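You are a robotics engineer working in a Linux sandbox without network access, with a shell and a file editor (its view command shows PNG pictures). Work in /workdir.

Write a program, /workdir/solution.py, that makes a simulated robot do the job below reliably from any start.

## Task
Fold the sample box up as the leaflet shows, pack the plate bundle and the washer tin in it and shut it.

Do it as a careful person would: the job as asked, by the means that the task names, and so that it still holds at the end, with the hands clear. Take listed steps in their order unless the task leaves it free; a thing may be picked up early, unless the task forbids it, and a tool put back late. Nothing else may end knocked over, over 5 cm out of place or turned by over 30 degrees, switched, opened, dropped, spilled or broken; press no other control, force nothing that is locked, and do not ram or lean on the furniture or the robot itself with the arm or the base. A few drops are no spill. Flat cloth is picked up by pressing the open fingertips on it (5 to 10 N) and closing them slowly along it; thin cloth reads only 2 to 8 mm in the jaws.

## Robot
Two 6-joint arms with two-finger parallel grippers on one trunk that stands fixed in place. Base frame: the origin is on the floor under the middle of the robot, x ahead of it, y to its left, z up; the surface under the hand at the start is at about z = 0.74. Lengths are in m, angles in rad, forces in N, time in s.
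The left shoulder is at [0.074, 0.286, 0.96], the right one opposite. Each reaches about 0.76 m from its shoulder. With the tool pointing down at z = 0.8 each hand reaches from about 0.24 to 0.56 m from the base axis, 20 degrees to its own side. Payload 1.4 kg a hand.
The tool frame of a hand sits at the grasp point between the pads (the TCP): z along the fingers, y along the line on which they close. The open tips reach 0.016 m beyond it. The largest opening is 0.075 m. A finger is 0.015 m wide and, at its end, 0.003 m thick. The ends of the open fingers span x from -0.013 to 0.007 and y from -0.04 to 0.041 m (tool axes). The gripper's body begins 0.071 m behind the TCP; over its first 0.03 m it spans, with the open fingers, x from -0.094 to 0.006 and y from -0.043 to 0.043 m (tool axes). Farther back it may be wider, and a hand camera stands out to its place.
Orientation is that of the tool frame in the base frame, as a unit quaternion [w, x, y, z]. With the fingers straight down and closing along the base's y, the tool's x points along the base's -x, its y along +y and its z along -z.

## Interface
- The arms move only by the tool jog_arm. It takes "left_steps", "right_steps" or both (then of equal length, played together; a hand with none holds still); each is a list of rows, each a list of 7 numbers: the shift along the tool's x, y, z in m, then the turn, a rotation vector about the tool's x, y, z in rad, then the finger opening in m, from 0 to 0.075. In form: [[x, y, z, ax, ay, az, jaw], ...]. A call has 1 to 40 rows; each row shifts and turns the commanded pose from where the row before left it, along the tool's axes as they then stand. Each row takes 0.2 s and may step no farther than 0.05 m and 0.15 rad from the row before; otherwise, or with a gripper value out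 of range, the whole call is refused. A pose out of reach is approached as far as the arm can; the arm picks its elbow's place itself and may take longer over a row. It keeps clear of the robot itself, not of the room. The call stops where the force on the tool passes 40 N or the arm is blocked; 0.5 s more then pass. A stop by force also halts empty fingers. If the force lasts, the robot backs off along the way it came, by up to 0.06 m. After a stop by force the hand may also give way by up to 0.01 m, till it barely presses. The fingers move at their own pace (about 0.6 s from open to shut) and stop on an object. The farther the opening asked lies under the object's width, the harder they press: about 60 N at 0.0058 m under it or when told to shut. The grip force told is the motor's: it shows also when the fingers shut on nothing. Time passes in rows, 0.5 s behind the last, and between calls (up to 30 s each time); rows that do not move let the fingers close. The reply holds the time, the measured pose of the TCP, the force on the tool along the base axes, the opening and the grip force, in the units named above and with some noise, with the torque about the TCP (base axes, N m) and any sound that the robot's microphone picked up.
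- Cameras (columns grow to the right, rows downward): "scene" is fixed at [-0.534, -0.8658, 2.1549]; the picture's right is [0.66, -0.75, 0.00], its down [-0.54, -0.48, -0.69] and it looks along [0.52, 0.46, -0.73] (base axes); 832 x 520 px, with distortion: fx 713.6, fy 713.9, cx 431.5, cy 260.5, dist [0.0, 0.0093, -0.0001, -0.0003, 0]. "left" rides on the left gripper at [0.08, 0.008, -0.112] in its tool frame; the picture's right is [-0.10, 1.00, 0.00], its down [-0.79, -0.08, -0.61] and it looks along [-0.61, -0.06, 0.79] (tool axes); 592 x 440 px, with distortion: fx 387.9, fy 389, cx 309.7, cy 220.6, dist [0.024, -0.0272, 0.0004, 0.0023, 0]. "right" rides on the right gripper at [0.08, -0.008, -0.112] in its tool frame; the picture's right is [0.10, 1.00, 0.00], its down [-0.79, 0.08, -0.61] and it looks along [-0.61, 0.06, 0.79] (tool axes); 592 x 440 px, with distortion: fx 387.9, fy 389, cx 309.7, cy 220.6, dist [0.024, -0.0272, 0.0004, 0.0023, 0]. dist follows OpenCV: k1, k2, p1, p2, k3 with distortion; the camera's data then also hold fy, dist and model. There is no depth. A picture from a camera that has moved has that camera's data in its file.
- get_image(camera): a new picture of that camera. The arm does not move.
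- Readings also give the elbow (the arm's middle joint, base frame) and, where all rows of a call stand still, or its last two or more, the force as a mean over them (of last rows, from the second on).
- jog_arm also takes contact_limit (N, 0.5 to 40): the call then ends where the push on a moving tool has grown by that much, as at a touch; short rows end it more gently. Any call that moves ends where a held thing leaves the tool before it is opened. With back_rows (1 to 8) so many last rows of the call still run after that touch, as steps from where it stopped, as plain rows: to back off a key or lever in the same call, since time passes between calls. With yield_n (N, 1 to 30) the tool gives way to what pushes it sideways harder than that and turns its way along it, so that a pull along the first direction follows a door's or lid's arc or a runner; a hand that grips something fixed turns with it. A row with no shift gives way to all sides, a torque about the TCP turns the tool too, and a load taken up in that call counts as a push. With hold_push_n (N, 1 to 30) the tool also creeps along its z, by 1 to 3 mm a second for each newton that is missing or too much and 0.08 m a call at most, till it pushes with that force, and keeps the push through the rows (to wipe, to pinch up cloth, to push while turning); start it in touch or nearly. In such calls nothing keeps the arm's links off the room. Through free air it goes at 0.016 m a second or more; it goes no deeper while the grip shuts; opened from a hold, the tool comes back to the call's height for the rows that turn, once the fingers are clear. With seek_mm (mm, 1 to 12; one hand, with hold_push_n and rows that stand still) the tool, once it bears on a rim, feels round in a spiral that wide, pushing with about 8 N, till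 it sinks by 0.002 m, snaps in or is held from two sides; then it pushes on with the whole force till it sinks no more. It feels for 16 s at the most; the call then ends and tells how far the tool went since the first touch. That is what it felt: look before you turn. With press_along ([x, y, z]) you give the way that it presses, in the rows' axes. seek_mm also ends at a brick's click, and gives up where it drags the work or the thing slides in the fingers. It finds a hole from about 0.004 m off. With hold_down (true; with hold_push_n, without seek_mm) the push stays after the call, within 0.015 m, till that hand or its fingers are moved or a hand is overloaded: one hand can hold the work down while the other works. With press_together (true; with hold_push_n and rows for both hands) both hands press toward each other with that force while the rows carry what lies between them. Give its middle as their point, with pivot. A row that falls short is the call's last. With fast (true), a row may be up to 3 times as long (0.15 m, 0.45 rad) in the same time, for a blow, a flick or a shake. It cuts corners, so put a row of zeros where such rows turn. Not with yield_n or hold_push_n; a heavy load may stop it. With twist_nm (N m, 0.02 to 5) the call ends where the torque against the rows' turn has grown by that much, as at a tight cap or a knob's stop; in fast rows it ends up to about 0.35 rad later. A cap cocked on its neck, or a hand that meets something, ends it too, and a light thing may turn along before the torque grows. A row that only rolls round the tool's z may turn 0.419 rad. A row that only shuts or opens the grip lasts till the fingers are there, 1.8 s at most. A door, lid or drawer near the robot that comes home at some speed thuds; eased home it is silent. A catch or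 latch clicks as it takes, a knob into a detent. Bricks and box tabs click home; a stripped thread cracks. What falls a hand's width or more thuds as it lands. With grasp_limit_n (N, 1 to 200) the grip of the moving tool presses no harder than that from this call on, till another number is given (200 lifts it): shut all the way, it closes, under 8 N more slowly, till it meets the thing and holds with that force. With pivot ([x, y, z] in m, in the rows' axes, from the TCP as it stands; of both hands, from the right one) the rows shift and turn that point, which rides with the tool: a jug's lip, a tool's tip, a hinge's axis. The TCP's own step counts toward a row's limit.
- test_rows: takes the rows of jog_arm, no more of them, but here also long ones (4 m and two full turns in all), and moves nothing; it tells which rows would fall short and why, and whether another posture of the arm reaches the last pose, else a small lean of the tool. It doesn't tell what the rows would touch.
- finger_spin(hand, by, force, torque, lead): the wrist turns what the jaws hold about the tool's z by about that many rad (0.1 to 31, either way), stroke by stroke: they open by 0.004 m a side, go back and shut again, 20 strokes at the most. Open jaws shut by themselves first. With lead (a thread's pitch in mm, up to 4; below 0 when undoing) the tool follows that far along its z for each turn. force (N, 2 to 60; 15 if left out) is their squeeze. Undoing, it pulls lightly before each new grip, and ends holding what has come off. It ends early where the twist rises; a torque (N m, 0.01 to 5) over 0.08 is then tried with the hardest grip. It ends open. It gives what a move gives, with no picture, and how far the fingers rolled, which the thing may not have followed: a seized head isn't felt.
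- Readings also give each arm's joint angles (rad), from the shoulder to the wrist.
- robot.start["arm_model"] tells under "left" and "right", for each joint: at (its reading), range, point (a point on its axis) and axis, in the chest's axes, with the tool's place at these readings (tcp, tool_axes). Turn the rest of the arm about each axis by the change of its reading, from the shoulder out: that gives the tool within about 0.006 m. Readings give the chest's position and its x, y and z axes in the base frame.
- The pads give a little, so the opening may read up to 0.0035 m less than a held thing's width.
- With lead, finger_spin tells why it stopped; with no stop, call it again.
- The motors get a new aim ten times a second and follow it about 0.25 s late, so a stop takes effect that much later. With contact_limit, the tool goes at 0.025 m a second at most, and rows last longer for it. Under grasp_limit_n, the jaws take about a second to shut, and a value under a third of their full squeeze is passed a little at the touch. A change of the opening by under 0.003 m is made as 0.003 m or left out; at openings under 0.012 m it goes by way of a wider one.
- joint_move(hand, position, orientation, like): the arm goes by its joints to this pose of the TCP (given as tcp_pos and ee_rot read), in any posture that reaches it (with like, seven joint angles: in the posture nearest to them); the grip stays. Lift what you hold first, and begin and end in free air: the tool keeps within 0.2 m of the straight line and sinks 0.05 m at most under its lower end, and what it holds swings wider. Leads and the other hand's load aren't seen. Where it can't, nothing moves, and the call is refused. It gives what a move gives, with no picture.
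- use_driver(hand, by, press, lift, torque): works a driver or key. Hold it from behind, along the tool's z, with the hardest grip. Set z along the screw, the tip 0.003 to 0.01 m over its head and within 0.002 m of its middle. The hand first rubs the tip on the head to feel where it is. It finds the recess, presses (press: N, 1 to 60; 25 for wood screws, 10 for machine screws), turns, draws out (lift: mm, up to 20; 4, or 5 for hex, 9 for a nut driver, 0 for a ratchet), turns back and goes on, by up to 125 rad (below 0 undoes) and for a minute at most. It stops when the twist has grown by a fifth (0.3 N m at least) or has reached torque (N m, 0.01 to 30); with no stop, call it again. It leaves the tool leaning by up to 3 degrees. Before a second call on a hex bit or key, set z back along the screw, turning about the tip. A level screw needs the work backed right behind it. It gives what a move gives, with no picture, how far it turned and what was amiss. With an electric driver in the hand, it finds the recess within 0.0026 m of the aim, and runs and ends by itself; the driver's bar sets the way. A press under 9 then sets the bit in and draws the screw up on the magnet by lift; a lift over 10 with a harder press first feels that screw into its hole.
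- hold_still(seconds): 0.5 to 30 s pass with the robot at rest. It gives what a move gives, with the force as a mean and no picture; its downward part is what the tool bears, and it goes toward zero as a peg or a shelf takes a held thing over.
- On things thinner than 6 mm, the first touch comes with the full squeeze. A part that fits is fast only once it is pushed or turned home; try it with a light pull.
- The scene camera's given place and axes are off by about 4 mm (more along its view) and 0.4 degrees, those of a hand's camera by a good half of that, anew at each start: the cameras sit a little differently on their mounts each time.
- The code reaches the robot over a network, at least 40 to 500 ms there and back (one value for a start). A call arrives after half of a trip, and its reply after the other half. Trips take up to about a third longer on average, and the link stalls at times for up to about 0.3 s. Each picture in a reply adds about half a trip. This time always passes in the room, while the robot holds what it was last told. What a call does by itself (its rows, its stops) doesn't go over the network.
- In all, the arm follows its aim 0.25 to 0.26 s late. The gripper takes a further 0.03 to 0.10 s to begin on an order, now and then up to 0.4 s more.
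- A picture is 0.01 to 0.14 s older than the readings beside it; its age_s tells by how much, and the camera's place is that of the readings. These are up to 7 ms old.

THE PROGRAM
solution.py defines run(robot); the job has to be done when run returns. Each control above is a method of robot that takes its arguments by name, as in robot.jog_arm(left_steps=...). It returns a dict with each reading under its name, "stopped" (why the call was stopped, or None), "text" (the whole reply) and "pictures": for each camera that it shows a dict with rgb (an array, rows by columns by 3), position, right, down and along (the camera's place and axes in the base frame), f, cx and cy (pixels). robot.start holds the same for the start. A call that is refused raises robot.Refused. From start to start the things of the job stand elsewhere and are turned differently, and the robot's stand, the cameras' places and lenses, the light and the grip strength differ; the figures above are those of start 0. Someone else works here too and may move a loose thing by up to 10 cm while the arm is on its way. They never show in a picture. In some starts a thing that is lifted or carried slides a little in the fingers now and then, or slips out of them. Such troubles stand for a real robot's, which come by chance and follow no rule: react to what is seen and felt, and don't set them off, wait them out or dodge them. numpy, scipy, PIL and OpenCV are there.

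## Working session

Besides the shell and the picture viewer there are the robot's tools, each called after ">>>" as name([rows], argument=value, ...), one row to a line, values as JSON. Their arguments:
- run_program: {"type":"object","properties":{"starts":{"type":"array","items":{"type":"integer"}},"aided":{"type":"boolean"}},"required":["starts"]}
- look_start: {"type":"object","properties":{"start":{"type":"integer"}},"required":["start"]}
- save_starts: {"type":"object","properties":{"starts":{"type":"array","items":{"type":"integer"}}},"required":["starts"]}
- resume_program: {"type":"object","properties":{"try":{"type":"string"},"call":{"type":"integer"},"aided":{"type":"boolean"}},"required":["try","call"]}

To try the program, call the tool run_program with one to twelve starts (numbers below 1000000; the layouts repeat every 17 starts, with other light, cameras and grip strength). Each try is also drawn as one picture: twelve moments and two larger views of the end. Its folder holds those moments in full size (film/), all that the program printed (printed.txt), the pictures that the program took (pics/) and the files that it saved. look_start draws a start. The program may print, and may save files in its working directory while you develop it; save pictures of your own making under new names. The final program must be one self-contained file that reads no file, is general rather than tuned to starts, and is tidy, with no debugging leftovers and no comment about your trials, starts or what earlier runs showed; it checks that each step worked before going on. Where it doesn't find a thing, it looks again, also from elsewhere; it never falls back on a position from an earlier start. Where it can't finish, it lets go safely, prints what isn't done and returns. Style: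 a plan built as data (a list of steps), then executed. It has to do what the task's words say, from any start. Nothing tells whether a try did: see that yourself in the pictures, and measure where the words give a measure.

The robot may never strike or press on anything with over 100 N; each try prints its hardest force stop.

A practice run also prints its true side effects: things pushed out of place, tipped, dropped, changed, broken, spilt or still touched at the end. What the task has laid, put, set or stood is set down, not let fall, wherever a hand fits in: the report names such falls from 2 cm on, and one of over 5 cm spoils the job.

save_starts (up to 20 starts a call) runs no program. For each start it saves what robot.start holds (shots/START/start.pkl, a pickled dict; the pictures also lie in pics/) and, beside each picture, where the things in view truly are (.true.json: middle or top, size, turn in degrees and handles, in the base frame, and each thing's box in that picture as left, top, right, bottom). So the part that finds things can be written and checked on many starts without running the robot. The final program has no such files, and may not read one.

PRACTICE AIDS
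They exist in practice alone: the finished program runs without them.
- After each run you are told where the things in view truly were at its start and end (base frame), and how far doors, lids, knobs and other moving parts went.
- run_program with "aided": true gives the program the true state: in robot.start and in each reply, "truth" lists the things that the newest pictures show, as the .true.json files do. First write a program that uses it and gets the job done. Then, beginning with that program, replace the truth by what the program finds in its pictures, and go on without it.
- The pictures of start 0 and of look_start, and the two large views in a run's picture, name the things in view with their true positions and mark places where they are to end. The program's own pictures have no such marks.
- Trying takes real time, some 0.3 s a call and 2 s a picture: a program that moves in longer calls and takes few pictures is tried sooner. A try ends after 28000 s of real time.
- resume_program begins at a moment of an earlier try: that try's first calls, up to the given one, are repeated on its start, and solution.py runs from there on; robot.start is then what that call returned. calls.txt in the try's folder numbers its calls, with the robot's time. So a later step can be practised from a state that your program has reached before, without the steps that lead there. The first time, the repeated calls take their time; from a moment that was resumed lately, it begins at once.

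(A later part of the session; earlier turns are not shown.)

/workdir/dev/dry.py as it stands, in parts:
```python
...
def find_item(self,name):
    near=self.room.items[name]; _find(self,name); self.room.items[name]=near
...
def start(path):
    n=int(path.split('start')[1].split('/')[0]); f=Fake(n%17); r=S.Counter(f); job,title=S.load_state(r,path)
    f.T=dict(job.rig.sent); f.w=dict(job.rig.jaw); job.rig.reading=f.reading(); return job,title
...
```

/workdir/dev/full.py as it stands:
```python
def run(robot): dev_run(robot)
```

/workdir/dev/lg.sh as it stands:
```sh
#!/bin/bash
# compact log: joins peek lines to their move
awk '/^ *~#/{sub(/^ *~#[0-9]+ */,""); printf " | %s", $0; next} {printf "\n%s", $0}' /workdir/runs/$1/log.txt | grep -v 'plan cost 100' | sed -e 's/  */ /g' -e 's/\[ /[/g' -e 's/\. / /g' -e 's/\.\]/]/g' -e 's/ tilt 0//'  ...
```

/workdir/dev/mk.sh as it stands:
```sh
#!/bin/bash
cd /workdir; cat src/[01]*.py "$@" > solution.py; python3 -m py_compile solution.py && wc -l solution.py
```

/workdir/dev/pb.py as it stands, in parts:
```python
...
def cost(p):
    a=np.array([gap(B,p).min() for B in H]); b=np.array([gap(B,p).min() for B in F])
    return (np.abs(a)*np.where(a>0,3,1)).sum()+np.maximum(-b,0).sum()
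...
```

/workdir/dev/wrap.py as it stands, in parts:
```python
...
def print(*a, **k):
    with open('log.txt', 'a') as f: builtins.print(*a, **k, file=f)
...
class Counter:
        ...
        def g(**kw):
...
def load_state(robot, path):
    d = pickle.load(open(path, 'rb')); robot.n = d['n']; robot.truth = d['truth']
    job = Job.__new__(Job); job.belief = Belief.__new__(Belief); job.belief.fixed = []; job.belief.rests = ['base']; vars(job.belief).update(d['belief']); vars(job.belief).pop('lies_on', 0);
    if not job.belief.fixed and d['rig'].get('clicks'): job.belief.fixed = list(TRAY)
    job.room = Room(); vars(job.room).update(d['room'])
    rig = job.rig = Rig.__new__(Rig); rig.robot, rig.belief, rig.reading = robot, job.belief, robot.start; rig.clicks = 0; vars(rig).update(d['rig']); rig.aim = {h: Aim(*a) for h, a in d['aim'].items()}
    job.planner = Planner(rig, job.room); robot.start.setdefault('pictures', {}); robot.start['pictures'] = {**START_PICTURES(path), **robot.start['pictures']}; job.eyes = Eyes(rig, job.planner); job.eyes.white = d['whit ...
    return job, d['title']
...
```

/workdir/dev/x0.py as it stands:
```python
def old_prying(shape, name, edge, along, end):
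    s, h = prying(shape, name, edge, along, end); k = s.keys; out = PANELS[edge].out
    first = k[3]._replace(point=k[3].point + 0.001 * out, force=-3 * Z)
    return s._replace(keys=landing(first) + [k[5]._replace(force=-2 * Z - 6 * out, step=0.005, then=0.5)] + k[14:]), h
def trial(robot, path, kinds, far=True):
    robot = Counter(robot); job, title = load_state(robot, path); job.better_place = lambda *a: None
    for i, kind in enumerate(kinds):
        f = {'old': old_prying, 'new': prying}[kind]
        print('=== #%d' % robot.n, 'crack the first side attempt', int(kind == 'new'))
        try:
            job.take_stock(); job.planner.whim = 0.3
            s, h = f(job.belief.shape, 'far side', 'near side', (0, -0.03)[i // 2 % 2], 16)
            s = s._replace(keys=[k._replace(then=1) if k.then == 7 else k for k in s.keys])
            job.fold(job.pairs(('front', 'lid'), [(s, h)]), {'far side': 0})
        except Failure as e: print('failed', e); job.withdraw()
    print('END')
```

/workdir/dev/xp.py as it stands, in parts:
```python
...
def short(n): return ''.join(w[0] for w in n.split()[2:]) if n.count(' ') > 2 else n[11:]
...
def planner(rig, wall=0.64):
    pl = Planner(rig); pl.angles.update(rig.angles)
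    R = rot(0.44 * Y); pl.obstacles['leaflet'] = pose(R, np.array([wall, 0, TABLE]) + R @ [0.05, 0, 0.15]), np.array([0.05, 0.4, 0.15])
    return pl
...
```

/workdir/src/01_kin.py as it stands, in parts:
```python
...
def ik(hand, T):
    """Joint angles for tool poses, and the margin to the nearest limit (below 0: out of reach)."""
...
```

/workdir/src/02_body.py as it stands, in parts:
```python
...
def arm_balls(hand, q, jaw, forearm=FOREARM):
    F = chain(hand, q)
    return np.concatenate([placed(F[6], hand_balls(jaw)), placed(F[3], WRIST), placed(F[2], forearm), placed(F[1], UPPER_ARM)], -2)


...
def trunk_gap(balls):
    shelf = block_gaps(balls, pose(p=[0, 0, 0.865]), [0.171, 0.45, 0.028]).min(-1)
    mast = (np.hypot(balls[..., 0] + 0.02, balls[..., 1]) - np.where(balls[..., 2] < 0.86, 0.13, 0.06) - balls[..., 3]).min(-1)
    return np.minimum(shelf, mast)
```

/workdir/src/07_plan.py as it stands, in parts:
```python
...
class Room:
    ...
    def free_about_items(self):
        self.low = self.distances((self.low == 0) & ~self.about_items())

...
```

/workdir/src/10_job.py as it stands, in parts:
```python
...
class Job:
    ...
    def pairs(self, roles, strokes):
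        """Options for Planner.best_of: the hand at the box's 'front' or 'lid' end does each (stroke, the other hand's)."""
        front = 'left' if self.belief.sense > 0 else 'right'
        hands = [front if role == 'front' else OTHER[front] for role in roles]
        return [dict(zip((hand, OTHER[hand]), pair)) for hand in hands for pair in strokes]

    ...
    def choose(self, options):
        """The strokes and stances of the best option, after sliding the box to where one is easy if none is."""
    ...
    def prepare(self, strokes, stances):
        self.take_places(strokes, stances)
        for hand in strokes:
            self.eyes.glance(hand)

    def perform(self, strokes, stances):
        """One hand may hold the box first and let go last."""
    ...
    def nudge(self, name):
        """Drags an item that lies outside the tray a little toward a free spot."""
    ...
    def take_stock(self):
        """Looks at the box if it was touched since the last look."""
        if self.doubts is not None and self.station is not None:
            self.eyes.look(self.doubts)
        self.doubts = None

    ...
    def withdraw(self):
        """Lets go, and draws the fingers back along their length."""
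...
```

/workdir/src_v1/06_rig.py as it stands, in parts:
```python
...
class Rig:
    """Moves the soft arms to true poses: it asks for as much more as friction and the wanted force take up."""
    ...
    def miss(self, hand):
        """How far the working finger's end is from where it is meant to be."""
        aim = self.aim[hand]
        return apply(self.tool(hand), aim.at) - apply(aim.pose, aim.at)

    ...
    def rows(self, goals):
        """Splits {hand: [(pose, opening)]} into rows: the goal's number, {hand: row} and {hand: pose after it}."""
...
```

>>> resume_program(try="105_start18", call=73, aided=true)

```text
start 18: the program ran to its end; ended at 556 s after 133 calls; force stops 0; side effects: none; picture: runs/108_start18/film.png
truly, at the start (base frame, m): sample box middle [0.411, 0.174, 0.741], turned 177.0 degrees; plate bundle middle [0.301, -0.339, 0.748], turned 134.0 degrees; sample box inside top [0.411, 0.172, 0.743], turned 177.0 degrees; washer tin middle [0.417, -0.276, 0.748], turned -96.0 degrees; sample box lid flap middle [0.396, -0.138, 0.741], turned to 0.0 degrees (shut 90.0, open 0.0); sample box right lid wing middle [0.298, -0.038, 0.741], turned to 0.0 degrees (shut 90.0, open 0.0); sample box lid middle [0.401, -0.039, 0.741], turned to 0.0 degrees (shut 90.0, open 0.0); folded work shirt middle [0.39, 0.546, 0.769], turned -89.0 degrees; sample box right back ear middle [0.292, 0.072, 0.741], turned to 0.0 degrees (shut 90.0, open 0.0); sample box left lid wing middle [0.504, -0.047, 0.741], turned to 0.0 degrees (shut 90.0, open 0.0); sample box back wall middle [0.406, 0.065, 0.741], turned to -0.0 degrees (shut 90.0, open 0.0); folded work shirt middle [0.407, 0.551, 0.749], turned -91.0 degrees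; sample box right front ear middle [0.302, 0.287, 0.741], turned to -0.0 degrees (shut 90.0, open 0.0); sample box inner wall middle [0.418, 0.345, 0.741], turned to -0.0 degrees (shut 90.0, open 0.0); sample box wall top middle [0.417, 0.314, 0.741], turned to -0.0 degrees (shut 90.0, open 0.0); sample box front wall middle [0.416, 0.283, 0.741], turned to -0.0 degrees (shut 90.0, open 0.0)
truly, at the end (base frame, m): sample box middle [0.41, 0.093, 0.741], turned 180.0 degrees; plate bundle middle [0.301, -0.339, 0.748], turned 134.0 degrees; sample box inside top [0.41, 0.091, 0.743], turned 180.0 degrees; washer tin middle [0.417, -0.334, 0.748], turned -96.0 degrees; sample box left side middle [0.524, 0.092, 0.743], turned to 3.4 degrees (shut 90.0, open 0.0); sample box right side middle [0.296, 0.094, 0.742], turned to 1.2 degrees (shut 90.0, open 0.0); sample box left front ear middle [0.525, 0.2, 0.743], turned to 0.2 degrees (shut 90.0, open 0.0); sample box left back ear middle [0.523, -0.015, 0.743], turned to 0.3 degrees (shut 90.0, open 0.0); sample box right front ear middle [0.297, 0.202, 0.742], turned to 0.0 degrees (shut 90.0, open 0.0); folding leaflet middle [0.683, 0.025, 0.873], turned -98.0 degrees; sample box front wall middle [0.411, 0.202, 0.742], turned to 0.8 degrees (shut 90.0, open 0.0); sample box back wall middle [0.409, -0.016, 0.742], turned to 0.0 degrees (shut 90.0, open 0.0); sample box wall top middle [0.411, 0.233, 0.742], turned to -0.0 degrees (shut 90.0, open 0.0); sample box inner wall middle [0.412, 0.264, 0.743], turned to -0.0 degrees (shut 90.0, open 0.0); sample box right lid wing middle [0.305, -0.123, 0.742], turned to 0.3 degrees (shut 90.0, open 0.0); sample box left lid wing middle [0.512, -0.124, 0.742], turned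 to 1.4 degrees (shut 90.0, open 0.0)
truly, parts that move: sample box lid flap turns from 90 (shut) to 0 (open) degrees: 0 at the start, 0 to 0.5 on the way, 0.3 at the end; sample box right lid wing turns from 90 (shut) to 0 (open) degrees: 0 at the start, 0 to 0.4 on the way, 0.3 at the end; sample box lid turns from 90 (shut) to 0 (open) degrees: 0 at the start, -0.3 to 0 on the way, -0 at the end; sample box right back ear turns from 90 (shut) to 0 (open) degrees: 0 at the start, 0 to 0 on the way, -0 at the end; sample box left lid wing turns from 90 (shut) to 0 (open) degrees: 0 at the start, 0 to 1.7 on the way, 1.4 at the end; sample box back wall turns from 90 (shut) to 0 (open) degrees: -0 at the start, -0 to 4.9 on the way, 0 at the end; sample box right front ear turns from 90 (shut) to 0 (open) degrees: -0 at the start, -0 to -0 on the way, 0 at the end; sample box inner wall turns from 90 (shut) to 0 (open) degrees: -0 at the start, -0 to -0 on the way, -0 at the end
```

```bash
cd /workdir; cat > dev/pry2.sh <<'EOF'
W=150 dev/lg.sh $1 | grep -v "^ fit" | grep "===\|aim \[1[345]\|aim \[1[23][0-9.]* -*[0-9.]* [4-9][0-9]\|plan cost\|failed\|!!\| fs " | grep -v "\] miss.*nothing" | sed -E "s/=== #[0-9]+ crack the first side attempt 0/\nOLD/; s/=== #[0-9]+ crack the first side attempt 1/\nNEW/; s/plan cost.*\{'[lr]': \(\[[^]]*\], \[[^,]*, [^,]*, ([^]]*)\].*'[lr]'.*/xz \1/; s/#[0-9]+ [lr] aim//; s/ w[0-9.]*$//" | awk '/^(OLD|NEW)/{printf "\n"} {printf "%s |", $0}' | tr -s ' ' | cut -c1-230
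EOF
bash dev/pry2.sh 108_start18
```

```text
 |
OLD | xz -0.56 | [150.8 0 1.1] miss [0.3 1.3 2.2] F [2.3 2.5 7.6] | [141.8 0 3.3] miss [-1.8 2.8 -0.8] F [5.2 -0.1 1.8] | [133.4 0 66.3] miss [-3.1 2.7 -1.9] F [6.7 1.9 0.7] | [155.8 0 77.1] miss [-0.8 0.2 0.4] F [-0.1 0.2 -0.3] |
NEW | xz -0.64 | [149.8 -0 1.3] miss [-0 -1.1 3.3] F [-0.9 0.7 7.2] | [133.4 -0 67.6] miss [-3.9 5.3 -1 ] F [5.2 0.9 -1 ] | [155.8 -0 78.4] miss [-1.6 -0.7 0.4] F [0.6 0 -0.2] | |
OLD | xz -0.64 | [150.8 -30 1.3] miss [-1.3 -0.3 2.5] F [1.1 1.2 3.7] | [141.8 -30 3.8] miss [-2.6 3 -1.2] F [7.3 1.2 1.2] | [133.4 -30 66.8] miss [-4 2.9 0 ] F [6.2 0.7 0.3] | [155.8 -30 77.6] miss [-0.6 1 0.8] F [-0 0.5 -0.2] | 
NEW | xz -0.64 | [149.8 -30 1.3] miss [-0.3 -0.3 2.3] F [0.6 4.1 12.5] | [133.4 -30 66.6] miss [-3.5 6.8 -1.4] F [6.6 2.9 -1 ] | [155.8 -30 77.3] miss [2 -2.2 0.4] F [-1.1 0.2 -1 ] | |
OLD | xz -0.64 | [150.8 0 1.3] miss [2 0.6 2.9] F [0.1 1.6 6.8] | [141.8 0 4.2] miss [-2.4 4.6 -1.2] F [6.4 1.9 3.4] | [133.4 0 67.1] miss [-3.6 4.5 -0.5] F [5 1.1 -0.1] | [155.8 0 77.9] miss [-0.3 -0.7 -1.1] F [-0.7 0.7 0.2] | |
NEW | fs 1(2) | xz -0.56 | [149.8 -0 1.1] miss [1 -0.8 2.6] F [1.1 1.3 11.6] | [133.4 0 66.8] miss [-3.1 5.2 -2.3] F [7.3 3.2 0.9] | [155.8 0 77.5] miss [3.9 -2.4 -1.7] F [-0.9 0.5 -1.6] | |
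OLD | fs 1(2) | xz -0.64 | [150.8 -30 1.3] miss [-0.8 0.5 2 ] F [1.2 2.9 6.6] | [141.8 -30 3.2] miss [-2 3.9 1.9] F [5.6 1.6 0.6] | [133.4 -30 66.3] miss [-3.9 3.5 0.5] F [7.4 2.7 1.3] | [155.8 -30 77 ] miss [2.3 -0 -0.6] F [0 -0.
NEW | fs 2(3) | xz -0.56 | [149.8 -30 1.1] miss [0.8 -0.9 2.5] F [-0.9 0.1 6.1] | [133.4 -30 66.6] miss [-4.5 6.1 -0 ] F [6 1.9 -0.6] | [155.8 -30 77.4] miss [1.2 1.6 -1.2] F [0.2 -0.5 -0.9] | |
OLD | fs 2(3) | xz -0.48 | [150.8 0 0.9] miss [2.7 1.6 2.2] F [0.3 -0.1 4.1] | [141.8 0 3.2] miss [-2.1 5.5 -1.2] F [6.2 2.2 4.4] | [133.4 -0 66.2] miss [-4.5 4.9 0.6] F [5 0.7 -0.2] | [155.8 0 76.9] miss [3.3 3.2 -0.6] F [0 0.4 -
NEW | bw -2(0) lid 2(-0) fs 2(3) | xz -0.56 | [149.8 -0 1.1] miss [2.5 -2.9 2.6] F [-1.1 -0.6 6.3] | [133.4 -0 66.8] miss [-3.6 3.2 -0.7] F [5.2 1.5 0.8] | [155.8 -0 77.5] miss [2 -0.9 -0.7] F [-0.8 -0.8 -0.8] |
```

```bash
cd /workdir; cat > dev/x.py <<'EOF'
def run(robot): trial(robot, '/workdir/runs/105_start32/state0120.pkl', ['new', 'old', 'old', 'new', 'new', 'old'])
EOF
dev/mk.sh dev/wrap.py dev/x0.py dev/x.py
```

```text
2466 solution.py
```

>>> resume_program(try="105_start32", call=120, aided=true)

```text
start 32: the program ran to its end; ended at 514 s after 77 calls; force stops 0; side effects: none; picture: runs/109_start32/film.png
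truly, at the start (base frame, m): sample box middle [0.326, 0.072, 0.741], turned -3.0 degrees; plate bundle middle [0.261, -0.228, 0.748], turned -57.0 degrees; sample box inside top [0.326, 0.074, 0.743], turned -3.0 degrees; washer tin middle [0.406, -0.211, 0.748], turned -77.0 degrees; sample box back wall middle [0.332, 0.181, 0.741], turned to -0.0 degrees (shut 90.0, open 0.0); sample box inner wall middle [0.316, -0.098, 0.741], turned to 0.0 degrees (shut 90.0, open 0.0); sample box left side middle [0.212, 0.079, 0.741], turned to -0.0 degrees (shut 90.0, open 0.0); sample box wall top middle [0.318, -0.068, 0.741], turned to -0.0 degrees (shut 90.0, open 0.0); sample box right side middle [0.44, 0.065, 0.741], turned to -0.0 degrees (shut 90.0, open 0.0); sample box front wall middle [0.32, -0.037, 0.741], turned to -0.0 degrees (shut 90.0, open 0.0); sample box left back ear middle [0.218, 0.186, 0.741], turned to 0.0 degrees (shut 90.0, open 0.0); sample box right back ear middle [0.446, 0.173, 0.741], turned to 0.0 degrees (shut 90.0, open 0.0); sample box right front ear middle [0.433, -0.042, 0.741], turned to -0.0 degrees (shut 90.0, open 0.0); sample box left front ear middle [0.206, -0.029, 0.741], turned to -0.0 degrees (shut 90.0, open 0.0); sample box lid middle [0.338, 0.285, 0.741], turned to 0.0 degrees (shut 90.0, open 0.0); folding leaflet middle [0.588, 0.147, 0.873], turned -96.0 degrees
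truly, at the end (base frame, m): sample box middle [0.388, -0.2, 0.741], turned 23.0 degrees; plate bundle middle [0.371, -0.485, 0.748], turned -57.0 degrees; sample box inside top [0.387, -0.199, 0.743], turned 23.0 degrees; washer tin middle [0.505, -0.446, 0.748], turned -77.0 degrees; sample box right side middle [0.493, -0.156, 0.742], turned to 1.3 degrees (shut 90.0, open 0.0); sample box left side middle [0.283, -0.245, 0.742], turned to 1.1 degrees (shut 90.0, open 0.0); sample box right back ear middle [0.451, -0.057, 0.742], turned to -0.1 degrees (shut 90.0, open 0.0); sample box right front ear middle [0.535, -0.255, 0.742], turned to 0.2 degrees (shut 90.0, open 0.0); sample box left front ear middle [0.325, -0.344, 0.742], turned to -0.1 degrees (shut 90.0, open 0.0); sample box left back ear middle [0.241, -0.146, 0.742], turned to 0.1 degrees (shut 90.0, open 0.0); sample box back wall middle [0.345, -0.1, 0.742], turned to 0.0 degrees (shut 90.0, open 0.0); sample box front wall middle [0.43, -0.301, 0.742], turned to 0.6 degrees (shut 90.0, open 0.0); sample box wall top middle [0.442, -0.329, 0.742], turned to 0.1 degrees (shut 90.0, open 0.0); sample box inner wall middle [0.454, -0.357, 0.743], turned to 0.0 degrees (shut 90.0, open 0.0); sample box right lid wing middle [0.398, 0.039, 0.742], turned to 1.4 degrees (shut 90.0, open 0.0); sample box left lid wing middle [0.208, -0.041, 0.742], turned to 0.5 degrees (shut 90.0, open 0.0)
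truly, parts that move: sample box back wall turns from 90 (shut) to 0 (open) degrees: -0 at the start, -0 to 4.7 on the way, 0 at the end; sample box inner wall turns from 90 (shut) to 0 (open) degrees: 0 at the start, 0 to 0 on the way, 0 at the end; sample box left side turns from 90 (shut) to 0 (open) degrees: -0 at the start, -0 to 5.5 on the way, 1.1 at the end; sample box wall top turns from 90 (shut) to 0 (open) degrees: -0 at the start, -0 to 0.1 on the way, 0.1 at the end; sample box right side turns from 90 (shut) to 0 (open) degrees: -0 at the start, -0 to 16 on the way, 1.3 at the end; sample box front wall turns from 90 (shut) to 0 (open) degrees: -0 at the start, -0 to 1.2 on the way, 0.6 at the end; sample box left back ear turns from 90 (shut) to 0 (open) degrees: 0 at the start, 0 to 0.3 on the way, 0.1 at the end; sample box right back ear turns from 90 (shut) to 0 (open) degrees: 0 at the start, -0.1 to 0.8 on the way, -0.1 at the end
```

```bash
cd /workdir; bash dev/pry2.sh 109_start32 | cut -c1-200
```

```text
 |
NEW | xz 0.3 | [149.8 0 2.3] miss [-0.5 0.7 0.3] F [-0.8 -1.7 5.9] | [133.4 0 65.7] miss [-3.4 -0.4 1.3] F [7.2 1 0.3] | [155.8 0 76.4] miss [-1.5 0.6 0.9] F [-0.4 -0.5 -0.8] | |
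OLD | xz 0.3 | [150.8 -0 2.3] miss [0.5 0.7 0.4] F [1.9 -0.9 7.2] | [141.8 -0 2.7] miss [-0.2 -2.7 -0.2] F [7.7 -1.4 4.9] | [133.4 0 65.7] miss [-7.1 -2.5 1 ] F [7.1 0.7 0.9] | [155.8 0 76.5] miss [-2
OLD | xz 0.2 | [150.8 -30 1.6] miss [1.2 1.7 0.6] F [-1 -0.2 5.1] | [141.8 -30 2.2] miss [-0.6 -2.1 -0.8] F [7.5 -2.9 6.5] | [133.4 -30 65.2] miss [-2 -1.9 0.9] F [6.9 -1.1 0 ] | [155.8 -30 75.9] miss
NEW | xz 0.3 | [149.8 -30 2.3] miss [0.8 0.7 0.8] F [-0 -1.6 8.2] | [133.4 -30 66.2] miss [-1.6 -0.7 1.2] F [5.1 -0.4 -0.1] | [155.8 -30 76.9] miss [-1.2 -0.6 2 ] F [-0.1 0.1 -1.2] | |
NEW | xz 0.3 | [149.8 0 2.2] miss [3 2.4 0.3] F [0.7 -0.2 6.6] | [133.4 -0 65.7] miss [-3.5 -0.3 1.5] F [6.1 -0.1 1.1] | [155.8 0 76.4] miss [-1.5 2 0.7] F [0.1 0.1 -0.5] | |
OLD | xz -0.0 | [150.8 -0 0.1] miss [0.3 0.7 -0 ] F [1 0.3 6.5] | [141.8 -0 0.1] miss [-3.7 -0.2 -0.1] F [7.3 -0.3 5.2] | [133.4 -0 63 ] miss [-4.5 -0.3 0.9] F [6.5 -0.5 -0.2] | [155.8 0 73.8] miss [-
```

```bash
cd /workdir; cat >> dev/x0.py <<'EOF'
def trial(robot, path, kinds):
    robot = Counter(robot); job, title = load_state(robot, path); job.better_place = lambda *a: None
    for i, (kind, real) in enumerate(kinds):
        f = {'old': old_prying, 'new': prying}[kind]
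        print('=== #%d' % robot.n, 'crack the first side attempt', int(kind == 'new'))
        try:
            job.take_stock(); job.planner.whim = 0
            strokes, stances = job.choose(job.pairs(('front', 'lid'), [f(job.belief.shape, 'far side', 'near side', 0, 46)]))
            hand = next(iter(strokes)); k = strokes[hand].keys; short = f(job.belief.shape, 'far side', 'near side', 0, 16)[0].keys
            keys = (k[:-7] + [k[-7]._replace(then=1)] + short[-4:]) if real else [x._replace(then=1) if x.then == 7 else x for x in short]
            strokes = {**strokes, hand: strokes[hand]._replace(keys=keys)}
            job.prepare(strokes, stances); job.doubts = ['far side']; job.perform(strokes, stances)
        except Failure as e: print('failed', e); job.withdraw()
    print('END')
EOF
cat > dev/x.py <<'EOF'
def run(robot): trial(robot, '/workdir/runs/105_start18/state0073.pkl', [('old', 1), ('new', 1)] * 5)
EOF
dev/mk.sh dev/wrap.py dev/x0.py dev/x.py
```

```text
2480 solution.py
```

>>> resume_program(try="105_start18", call=73, aided=true)

```text
start 18: the program ran to its end; ended at 522 s after 127 calls; force stops 0; side effects: none; picture: runs/110_start18/film.png
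truly, at the start (base frame, m): sample box middle [0.411, 0.174, 0.741], turned 177.0 degrees; plate bundle middle [0.301, -0.339, 0.748], turned 134.0 degrees; sample box inside top [0.411, 0.172, 0.743], turned 177.0 degrees; washer tin middle [0.417, -0.276, 0.748], turned -96.0 degrees; sample box lid flap middle [0.396, -0.138, 0.741], turned to 0.0 degrees (shut 90.0, open 0.0); sample box right lid wing middle [0.298, -0.038, 0.741], turned to 0.0 degrees (shut 90.0, open 0.0); sample box lid middle [0.401, -0.039, 0.741], turned to 0.0 degrees (shut 90.0, open 0.0); folded work shirt middle [0.39, 0.546, 0.769], turned -89.0 degrees; sample box right back ear middle [0.292, 0.072, 0.741], turned to 0.0 degrees (shut 90.0, open 0.0); sample box left lid wing middle [0.504, -0.047, 0.741], turned to 0.0 degrees (shut 90.0, open 0.0); sample box back wall middle [0.406, 0.065, 0.741], turned to -0.0 degrees (shut 90.0, open 0.0); folded work shirt middle [0.407, 0.551, 0.749], turned -91.0 degrees; sample box right front ear middle [0.302, 0.287, 0.741], turned to -0.0 degrees (shut 90.0, open 0.0); sample box inner wall middle [0.418, 0.345, 0.741], turned to -0.0 degrees (shut 90.0, open 0.0); sample box wall top middle [0.417, 0.314, 0.741], turned to -0.0 degrees (shut 90.0, open 0.0); sample box front wall middle [0.416, 0.283, 0.741], turned to -0.0 degrees (shut 90.0, open 0.0)
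truly, at the end (base frame, m): sample box middle [0.411, 0.093, 0.741], turned 179.0 degrees; plate bundle middle [0.301, -0.339, 0.748], turned 134.0 degrees; sample box inside top [0.411, 0.092, 0.743], turned 179.0 degrees; washer tin middle [0.417, -0.334, 0.748], turned -96.0 degrees; sample box left side middle [0.525, 0.092, 0.743], turned to 3.7 degrees (shut 90.0, open 0.0); sample box right side middle [0.296, 0.095, 0.742], turned to 1.2 degrees (shut 90.0, open 0.0); sample box left front ear middle [0.526, 0.199, 0.743], turned to 0.2 degrees (shut 90.0, open 0.0); sample box left back ear middle [0.523, -0.016, 0.743], turned to 0.2 degrees (shut 90.0, open 0.0); sample box right front ear middle [0.298, 0.203, 0.742], turned to 0.0 degrees (shut 90.0, open 0.0); folding leaflet middle [0.683, 0.025, 0.873], turned -98.0 degrees; sample box front wall middle [0.412, 0.203, 0.742], turned to 0.8 degrees (shut 90.0, open 0.0); sample box back wall middle [0.409, -0.016, 0.741], turned to 0.0 degrees (shut 90.0, open 0.0); sample box wall top middle [0.413, 0.234, 0.742], turned to -0.0 degrees (shut 90.0, open 0.0); sample box inner wall middle [0.413, 0.264, 0.743], turned to -0.0 degrees (shut 90.0, open 0.0); sample box right lid wing middle [0.304, -0.122, 0.742], turned to 0.3 degrees (shut 90.0, open 0.0); sample box left lid wing middle [0.511, -0.125, 0.742], turned to 1.4 degrees (shut 90.0, open 0.0)
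truly, parts that move: sample box lid flap turns from 90 (shut) to 0 (open) degrees: 0 at the start, 0 to 0.4 on the way, 0.3 at the end; sample box right lid wing turns from 90 (shut) to 0 (open) degrees: 0 at the start, 0 to 0.3 on the way, 0.3 at the end; sample box lid turns from 90 (shut) to 0 (open) degrees: 0 at the start, -0.1 to 0 on the way, -0 at the end; sample box right back ear turns from 90 (shut) to 0 (open) degrees: 0 at the start, -0.1 to 0 on the way, 0 at the end; sample box left lid wing turns from 90 (shut) to 0 (open) degrees: 0 at the start, 0 to 1.4 on the way, 1.4 at the end; sample box back wall turns from 90 (shut) to 0 (open) degrees: -0 at the start, -0 to 5.1 on the way, 0 at the end; sample box right front ear turns from 90 (shut) to 0 (open) degrees: -0 at the start, -0.1 to -0 on the way, 0 at the end; sample box inner wall turns from 90 (shut) to 0 (open) degrees: -0 at the start, -0 to -0 on the way, -0 at the end
```

```bash
cd /workdir; bash dev/pry2.sh 110_start18 | sed 's/| \[155.8.*//' | cut -c1-200
```

```text
 |
OLD | xz -0.64 | [150.8 0 1.3] miss [0.3 0.2 2.6] F [0.7 -0.3 4.3] | [141.8 0 3.9] miss [-2.3 4.2 -0.7] F [6 -0.3 -0.5] | [133.3 0 67.3] miss [-2.6 4.2 -3.6] F [6 0.9 -0.2] 
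NEW | xz -0.64 | [149.8 -0 1.3] miss [-0.1 -0.6 2.9] F [-0.7 -0 5.6] | [133.3 0 67.6] miss [-3.1 5.8 -2.3] F [6.3 2.1 -0.9] 
OLD | xz -0.64 | [150.8 0 1.3] miss [0.6 -0.4 2.5] F [0.8 2.8 4.7] | [141.8 0 3.8] miss [-2.3 2.6 -1.2] F [5.2 -0.3 0.7] | [133.3 0 67.2] miss [-3.5 2.3 0.1] F [6 1.1 -0.4] 
NEW | xz -0.64 | [149.8 -0 1.3] miss [0.8 -2.1 3.3] F [0.2 1.2 8.2] | [133.3 -0 67.9] miss [-3.3 4.6 -1.5] F [6.1 2.4 -0.2] 
OLD | xz -0.64 | [150.8 -0 1.3] miss [0.4 -0 2.1] F [-0.2 0.1 5.6] | [141.8 -0 3.4] miss [-2.3 3.8 -1 ] F [6 2.4 3.7] | [133.3 -0 66.8] miss [-4.1 3.7 1 ] F [6.8 3.1 0.8] 
NEW | fs 1(2) | xz -0.64 | [149.8 -0 1.3] miss [1.1 -2 2.6] F [2.2 1.3 7.8] | [133.3 0 67.2] miss [-2.9 3.7 -2.1] F [5.3 2.2 0.3] 
OLD | fs 1(3) | xz -0.64 | [150.8 0 1.3] miss [1.1 -2.3 2.5] F [-0.4 1 5.3] | [141.8 -0 3.7] miss [-2.3 1 -0.8] F [5.6 0.8 2.7] | [133.3 -0 67.1] miss [-4.2 0.7 1.1] F [5 1.7 -0.3] 
NEW | fs 2(3) | xz -0.64 | [149.8 0 1.3] miss [1.9 -3.8 2.4] F [-0.3 -0.8 5.8] | [133.3 -0 67 ] miss [-4.9 3.1 0.5] F [5.4 -0.1 0 ] 
OLD | fs 2(4) | xz -0.64 | [150.8 0 1.3] miss [4.2 -1.8 2.3] F [0.9 1.7 5.2] | [141.8 0 3.6] miss [-1.6 2.5 2 ] F [5.1 0.2 0 ] | [133.3 0 67 ] miss [-3.8 2.4 1.3] F [5.6 1.1 -0.3] 
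NEW | fs 3(4) | xz -0.64 | [149.8 0 1.3] miss [2.2 -4.7 2.8] F [-0.2 2.1 7.8] | [133.3 0 67.4] miss [-5 2.8 0.1] F [5.8 2 -0.9] 
```

```bash
cd /workdir; grep -h "robot's body" runs/10[0-9]*/log.txt | cut -c1-220; W=150 dev/lg.sh 105_start33 | grep -v "^ fit" | sed -n '/#95 199s base/,/#119/p' | grep -v " aim " | sed 's/ {.*} at/ at/' | uniq -c | cut -c1-110 | awk 'NR<6 || !/cost 100/' | head -20; dev/mk.sh dev/wrap.py dev/full.py; cd dev; cat > t5.py <<'EOF'
from why import *
job,title=start('/workdir/runs/105_start49/state0049.pkl')
name='plate bundle'; job.eyes.find_item(name); job.room.free_about_items()
old=S.Rig.send
def send(self,goals,**k):
    if 'right' in goals:
        out=[]
        for n,row,at in self.rows(goals):
            q=S.ik('right',at['right'])[0]; B=S.arm_balls('right',q,row['right'][6]); g=np.array([S.trunk_gap(b[None]) for b in B]); out.append('%d:%.0f@%d'%(len(out)+1,g.min()*1000,g.argmin()))
        print(' '.join(out))
    old(self,goals,**k)
S.Rig.send=send
job.nudge(name); print(len(S.FINGER)*2, len(S.FINGER)*2+len(S.PALM))
EOF
python3 t5.py
```

```text
  ** #334 left hand out of reach, approached as far as the arm can: row 14 (row 14: the arm would meet the robot's body; short by 
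  ** #348 left hand out of reach, approached as far as the arm can: row 13 (row 13: the arm would meet the robot's body; short by 
  ** #52 right hand out of reach, approached as far as the arm can: row 16 (row 16: the arm would meet the robot's body; short by
  ** #63 right hand out of reach, approached as far as the arm can: row 12 (row 12: the arm would meet the robot's body; short by
  ** #74 right hand out of reach, approached as far as the arm can: row 13 (row 13: the arm would meet the robot's body; short by
2450 solution.py
1:52@0 2:77@0 3:104@0 4:113@76 5:113@76 6:113@76 7:114@76 8:114@76 9:115@76 10:115@76 11:115@76 12:106@0 13:85@0 14:62@0 15:38@0 16:14@0
1:14@0 2:17@63 3:17@63 4:19@63 5:19@63 6:19@63 7:19@63 8:25@63 9:23@51 10:26@51 11:29@51 12:36@51 13:42@51 14:47@51 15:52@51 16:58@51 17:63@51 18:69@51 19:74@51 20:71@51 21:67@51 22:68@63 23:63@63 24:62@63 25:63@63 26:63@0 27:62@0
42 64
```

```bash
cd /workdir; wc -l src/*.py; cat dev/mk.sh; grep -n "def make_plan" -A 60 src/10_job.py
```

```text
   150 src/01_kin.py
    57 src/02_body.py
   116 src/03_card.py
   129 src/04_belief.py
   317 src/05_sight.py
   159 src/06_rig.py
   271 src/07_plan.py
   245 src/08_eyes.py
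   333 src/09_strokes.py
   515 src/10_job.py
  2292 total
#!/bin/bash
cd /workdir; cat src/[01]*.py "$@" > solution.py; python3 -m py_compile solution.py && wc -l solution.py
464:def make_plan():
465-    plan = [Step('find the blank', Job.survey, (), lambda job: job.station is None, tries=2)]
466-    plan += [Step('move the %s aside' % name, Job.clear_away, (name,), lambda job, name=name: job.in_the_way(name), 0.02, tries=8) for name in ITEMS]
467-    plan += [Step('slide the blank into reach', Job.bring_to_station, (), lambda job: job.distance_to(job.station) - 0.01, 0.02)]
468-
469-    for rank, (which, crack) in enumerate((('first', Job.crack_first_side), ('second', Job.crack_second_side))):
470-        plan += [Step('crack the %s side' % which, crack, (), side_short_of(9, rank), 3, ('stand the first side up',)[:rank]),
471-                 Step('stand the %s side up' % which, Job.stand_up, (rank,), side_short_of(72, rank), 8, ('crack the %s side' % which,))]
472-
473-    back_ears, front_ears = ('far back ear', 'near back ear'), ('far front ear', 'near front ear')
474-    plan += [Step('turn the %s in' % ear, Job.tuck, (ear, {'front': (0, 0.26), 'lid': (0, -0.11)}), short_of(68, ear), 10,
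475-                  ('stand the second side up',), tries=3, can_wait=True) for ear in back_ears]
476-    plan += [Step('turn the %s in' % ear, Job.tuck, (ear, {'front': (0, 0.11)}), short_of(68, ear), 10,
477-                  ('stand the second side up',)) for ear in front_ears]
478-
479-    by_a_side = [(side, 0.045, (0, 0.032)) for side in SIDES[::-1]]
480-    plan += [Step('crack the front wall', Job.hoist, ('front wall', by_a_side, 42), short_of(8, *FRONT), 3),
481-             Step('roll the front wall over', Job.roll, (), short_of(250, *FRONT), 0,
482-                  ('turn the far front ear in', 'turn the near front ear in', 'crack the front wall')),
483-             Step('press its tabs home', Job.latch, (), lambda job: 2 - job.rig.clicks, 0, ('roll the front wall over',))]
484-    plan += [Step('see that the %s is in' % ear, Job.tuck, (ear, {'front': (0, 0.26), 'lid': (0, -0.02)}), short_of(58, ear)) for ear in back_ears]
485-
486-    by_the_sides = [(side, 0.035, (0, 0.021)) for side in SIDES[::-1]]
487-    for wing, side in (('far wing', 'near side'), ('near wing', 'far side')):
488-        plan += [Step('crack the ' + wing, Job.hoist, (wing, [(side, 0.035, (y, 0.021)) for y in (-0.02, 0.01)], 46), short_of(8, wing), 3)]
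489-    plan += [Step('crack the flap', Job.hoist, ('flap', by_the_sides, 41), short_of(8, 'flap'), 3),
490-             Step('fold the back wall up', Job.tilt, ((91, 85, 79),), short_of(28, 'back wall'), 5)]
491-
492-    for wing, s in (('far wing', 1), ('near wing', -1)):
493-        spots = [(s * x, y) for x, y in ((0, 0.138), (0.02, 0.145), (0.02, 0.17))]
494-        plan += [Step('fold the %s in' % wing, Job.fold_in, (wing, 0.01 + 0.01 * s, 155, 11, spots), short_of(91, wing), 3, ('crack the ' + wing,))]
495-    plan += [Step('fold the flap in', Job.fold_in, ('flap', -0.035, 102, 0, ((0, 0.16), (0, 0.14))), short_of(52, 'flap'), 10, ('crack the flap',)),
496-             Step('set the tray down', Job.tilt, ((0,),), lambda job: job.belief.lies_on != 'base')]
497-
498-    plan += [Step('pack the ' + name, Job.pack, (name,), lambda job, name=name: job.unpacked(name), 0.016, tries=10) for name in ITEMS]
499-    return plan + [Step('shut the lid', Job.shut, (), short_of(176, 'back wall', 'lid'), 2)]
500-
501-
502-def execute(job, plan):
503-    """Does the steps in turn; gives those that are not done."""
504-    for number, step in enumerate(plan):
505-        if not job.achieve(step, plan) and not step.can_wait:
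506-            return plan[number:]
507-    return []
508-
509-
510-def run(robot):
511-    job = Job(robot)
512-    left_undone = execute(job, make_plan())
513-    with suppress(Failure):
514-        job.planner.travel(PARK)
515-    print('Not done: ' + '; '.join(step.title for step in left_undone) if left_undone else 'The box is folded, packed and shut.')
```

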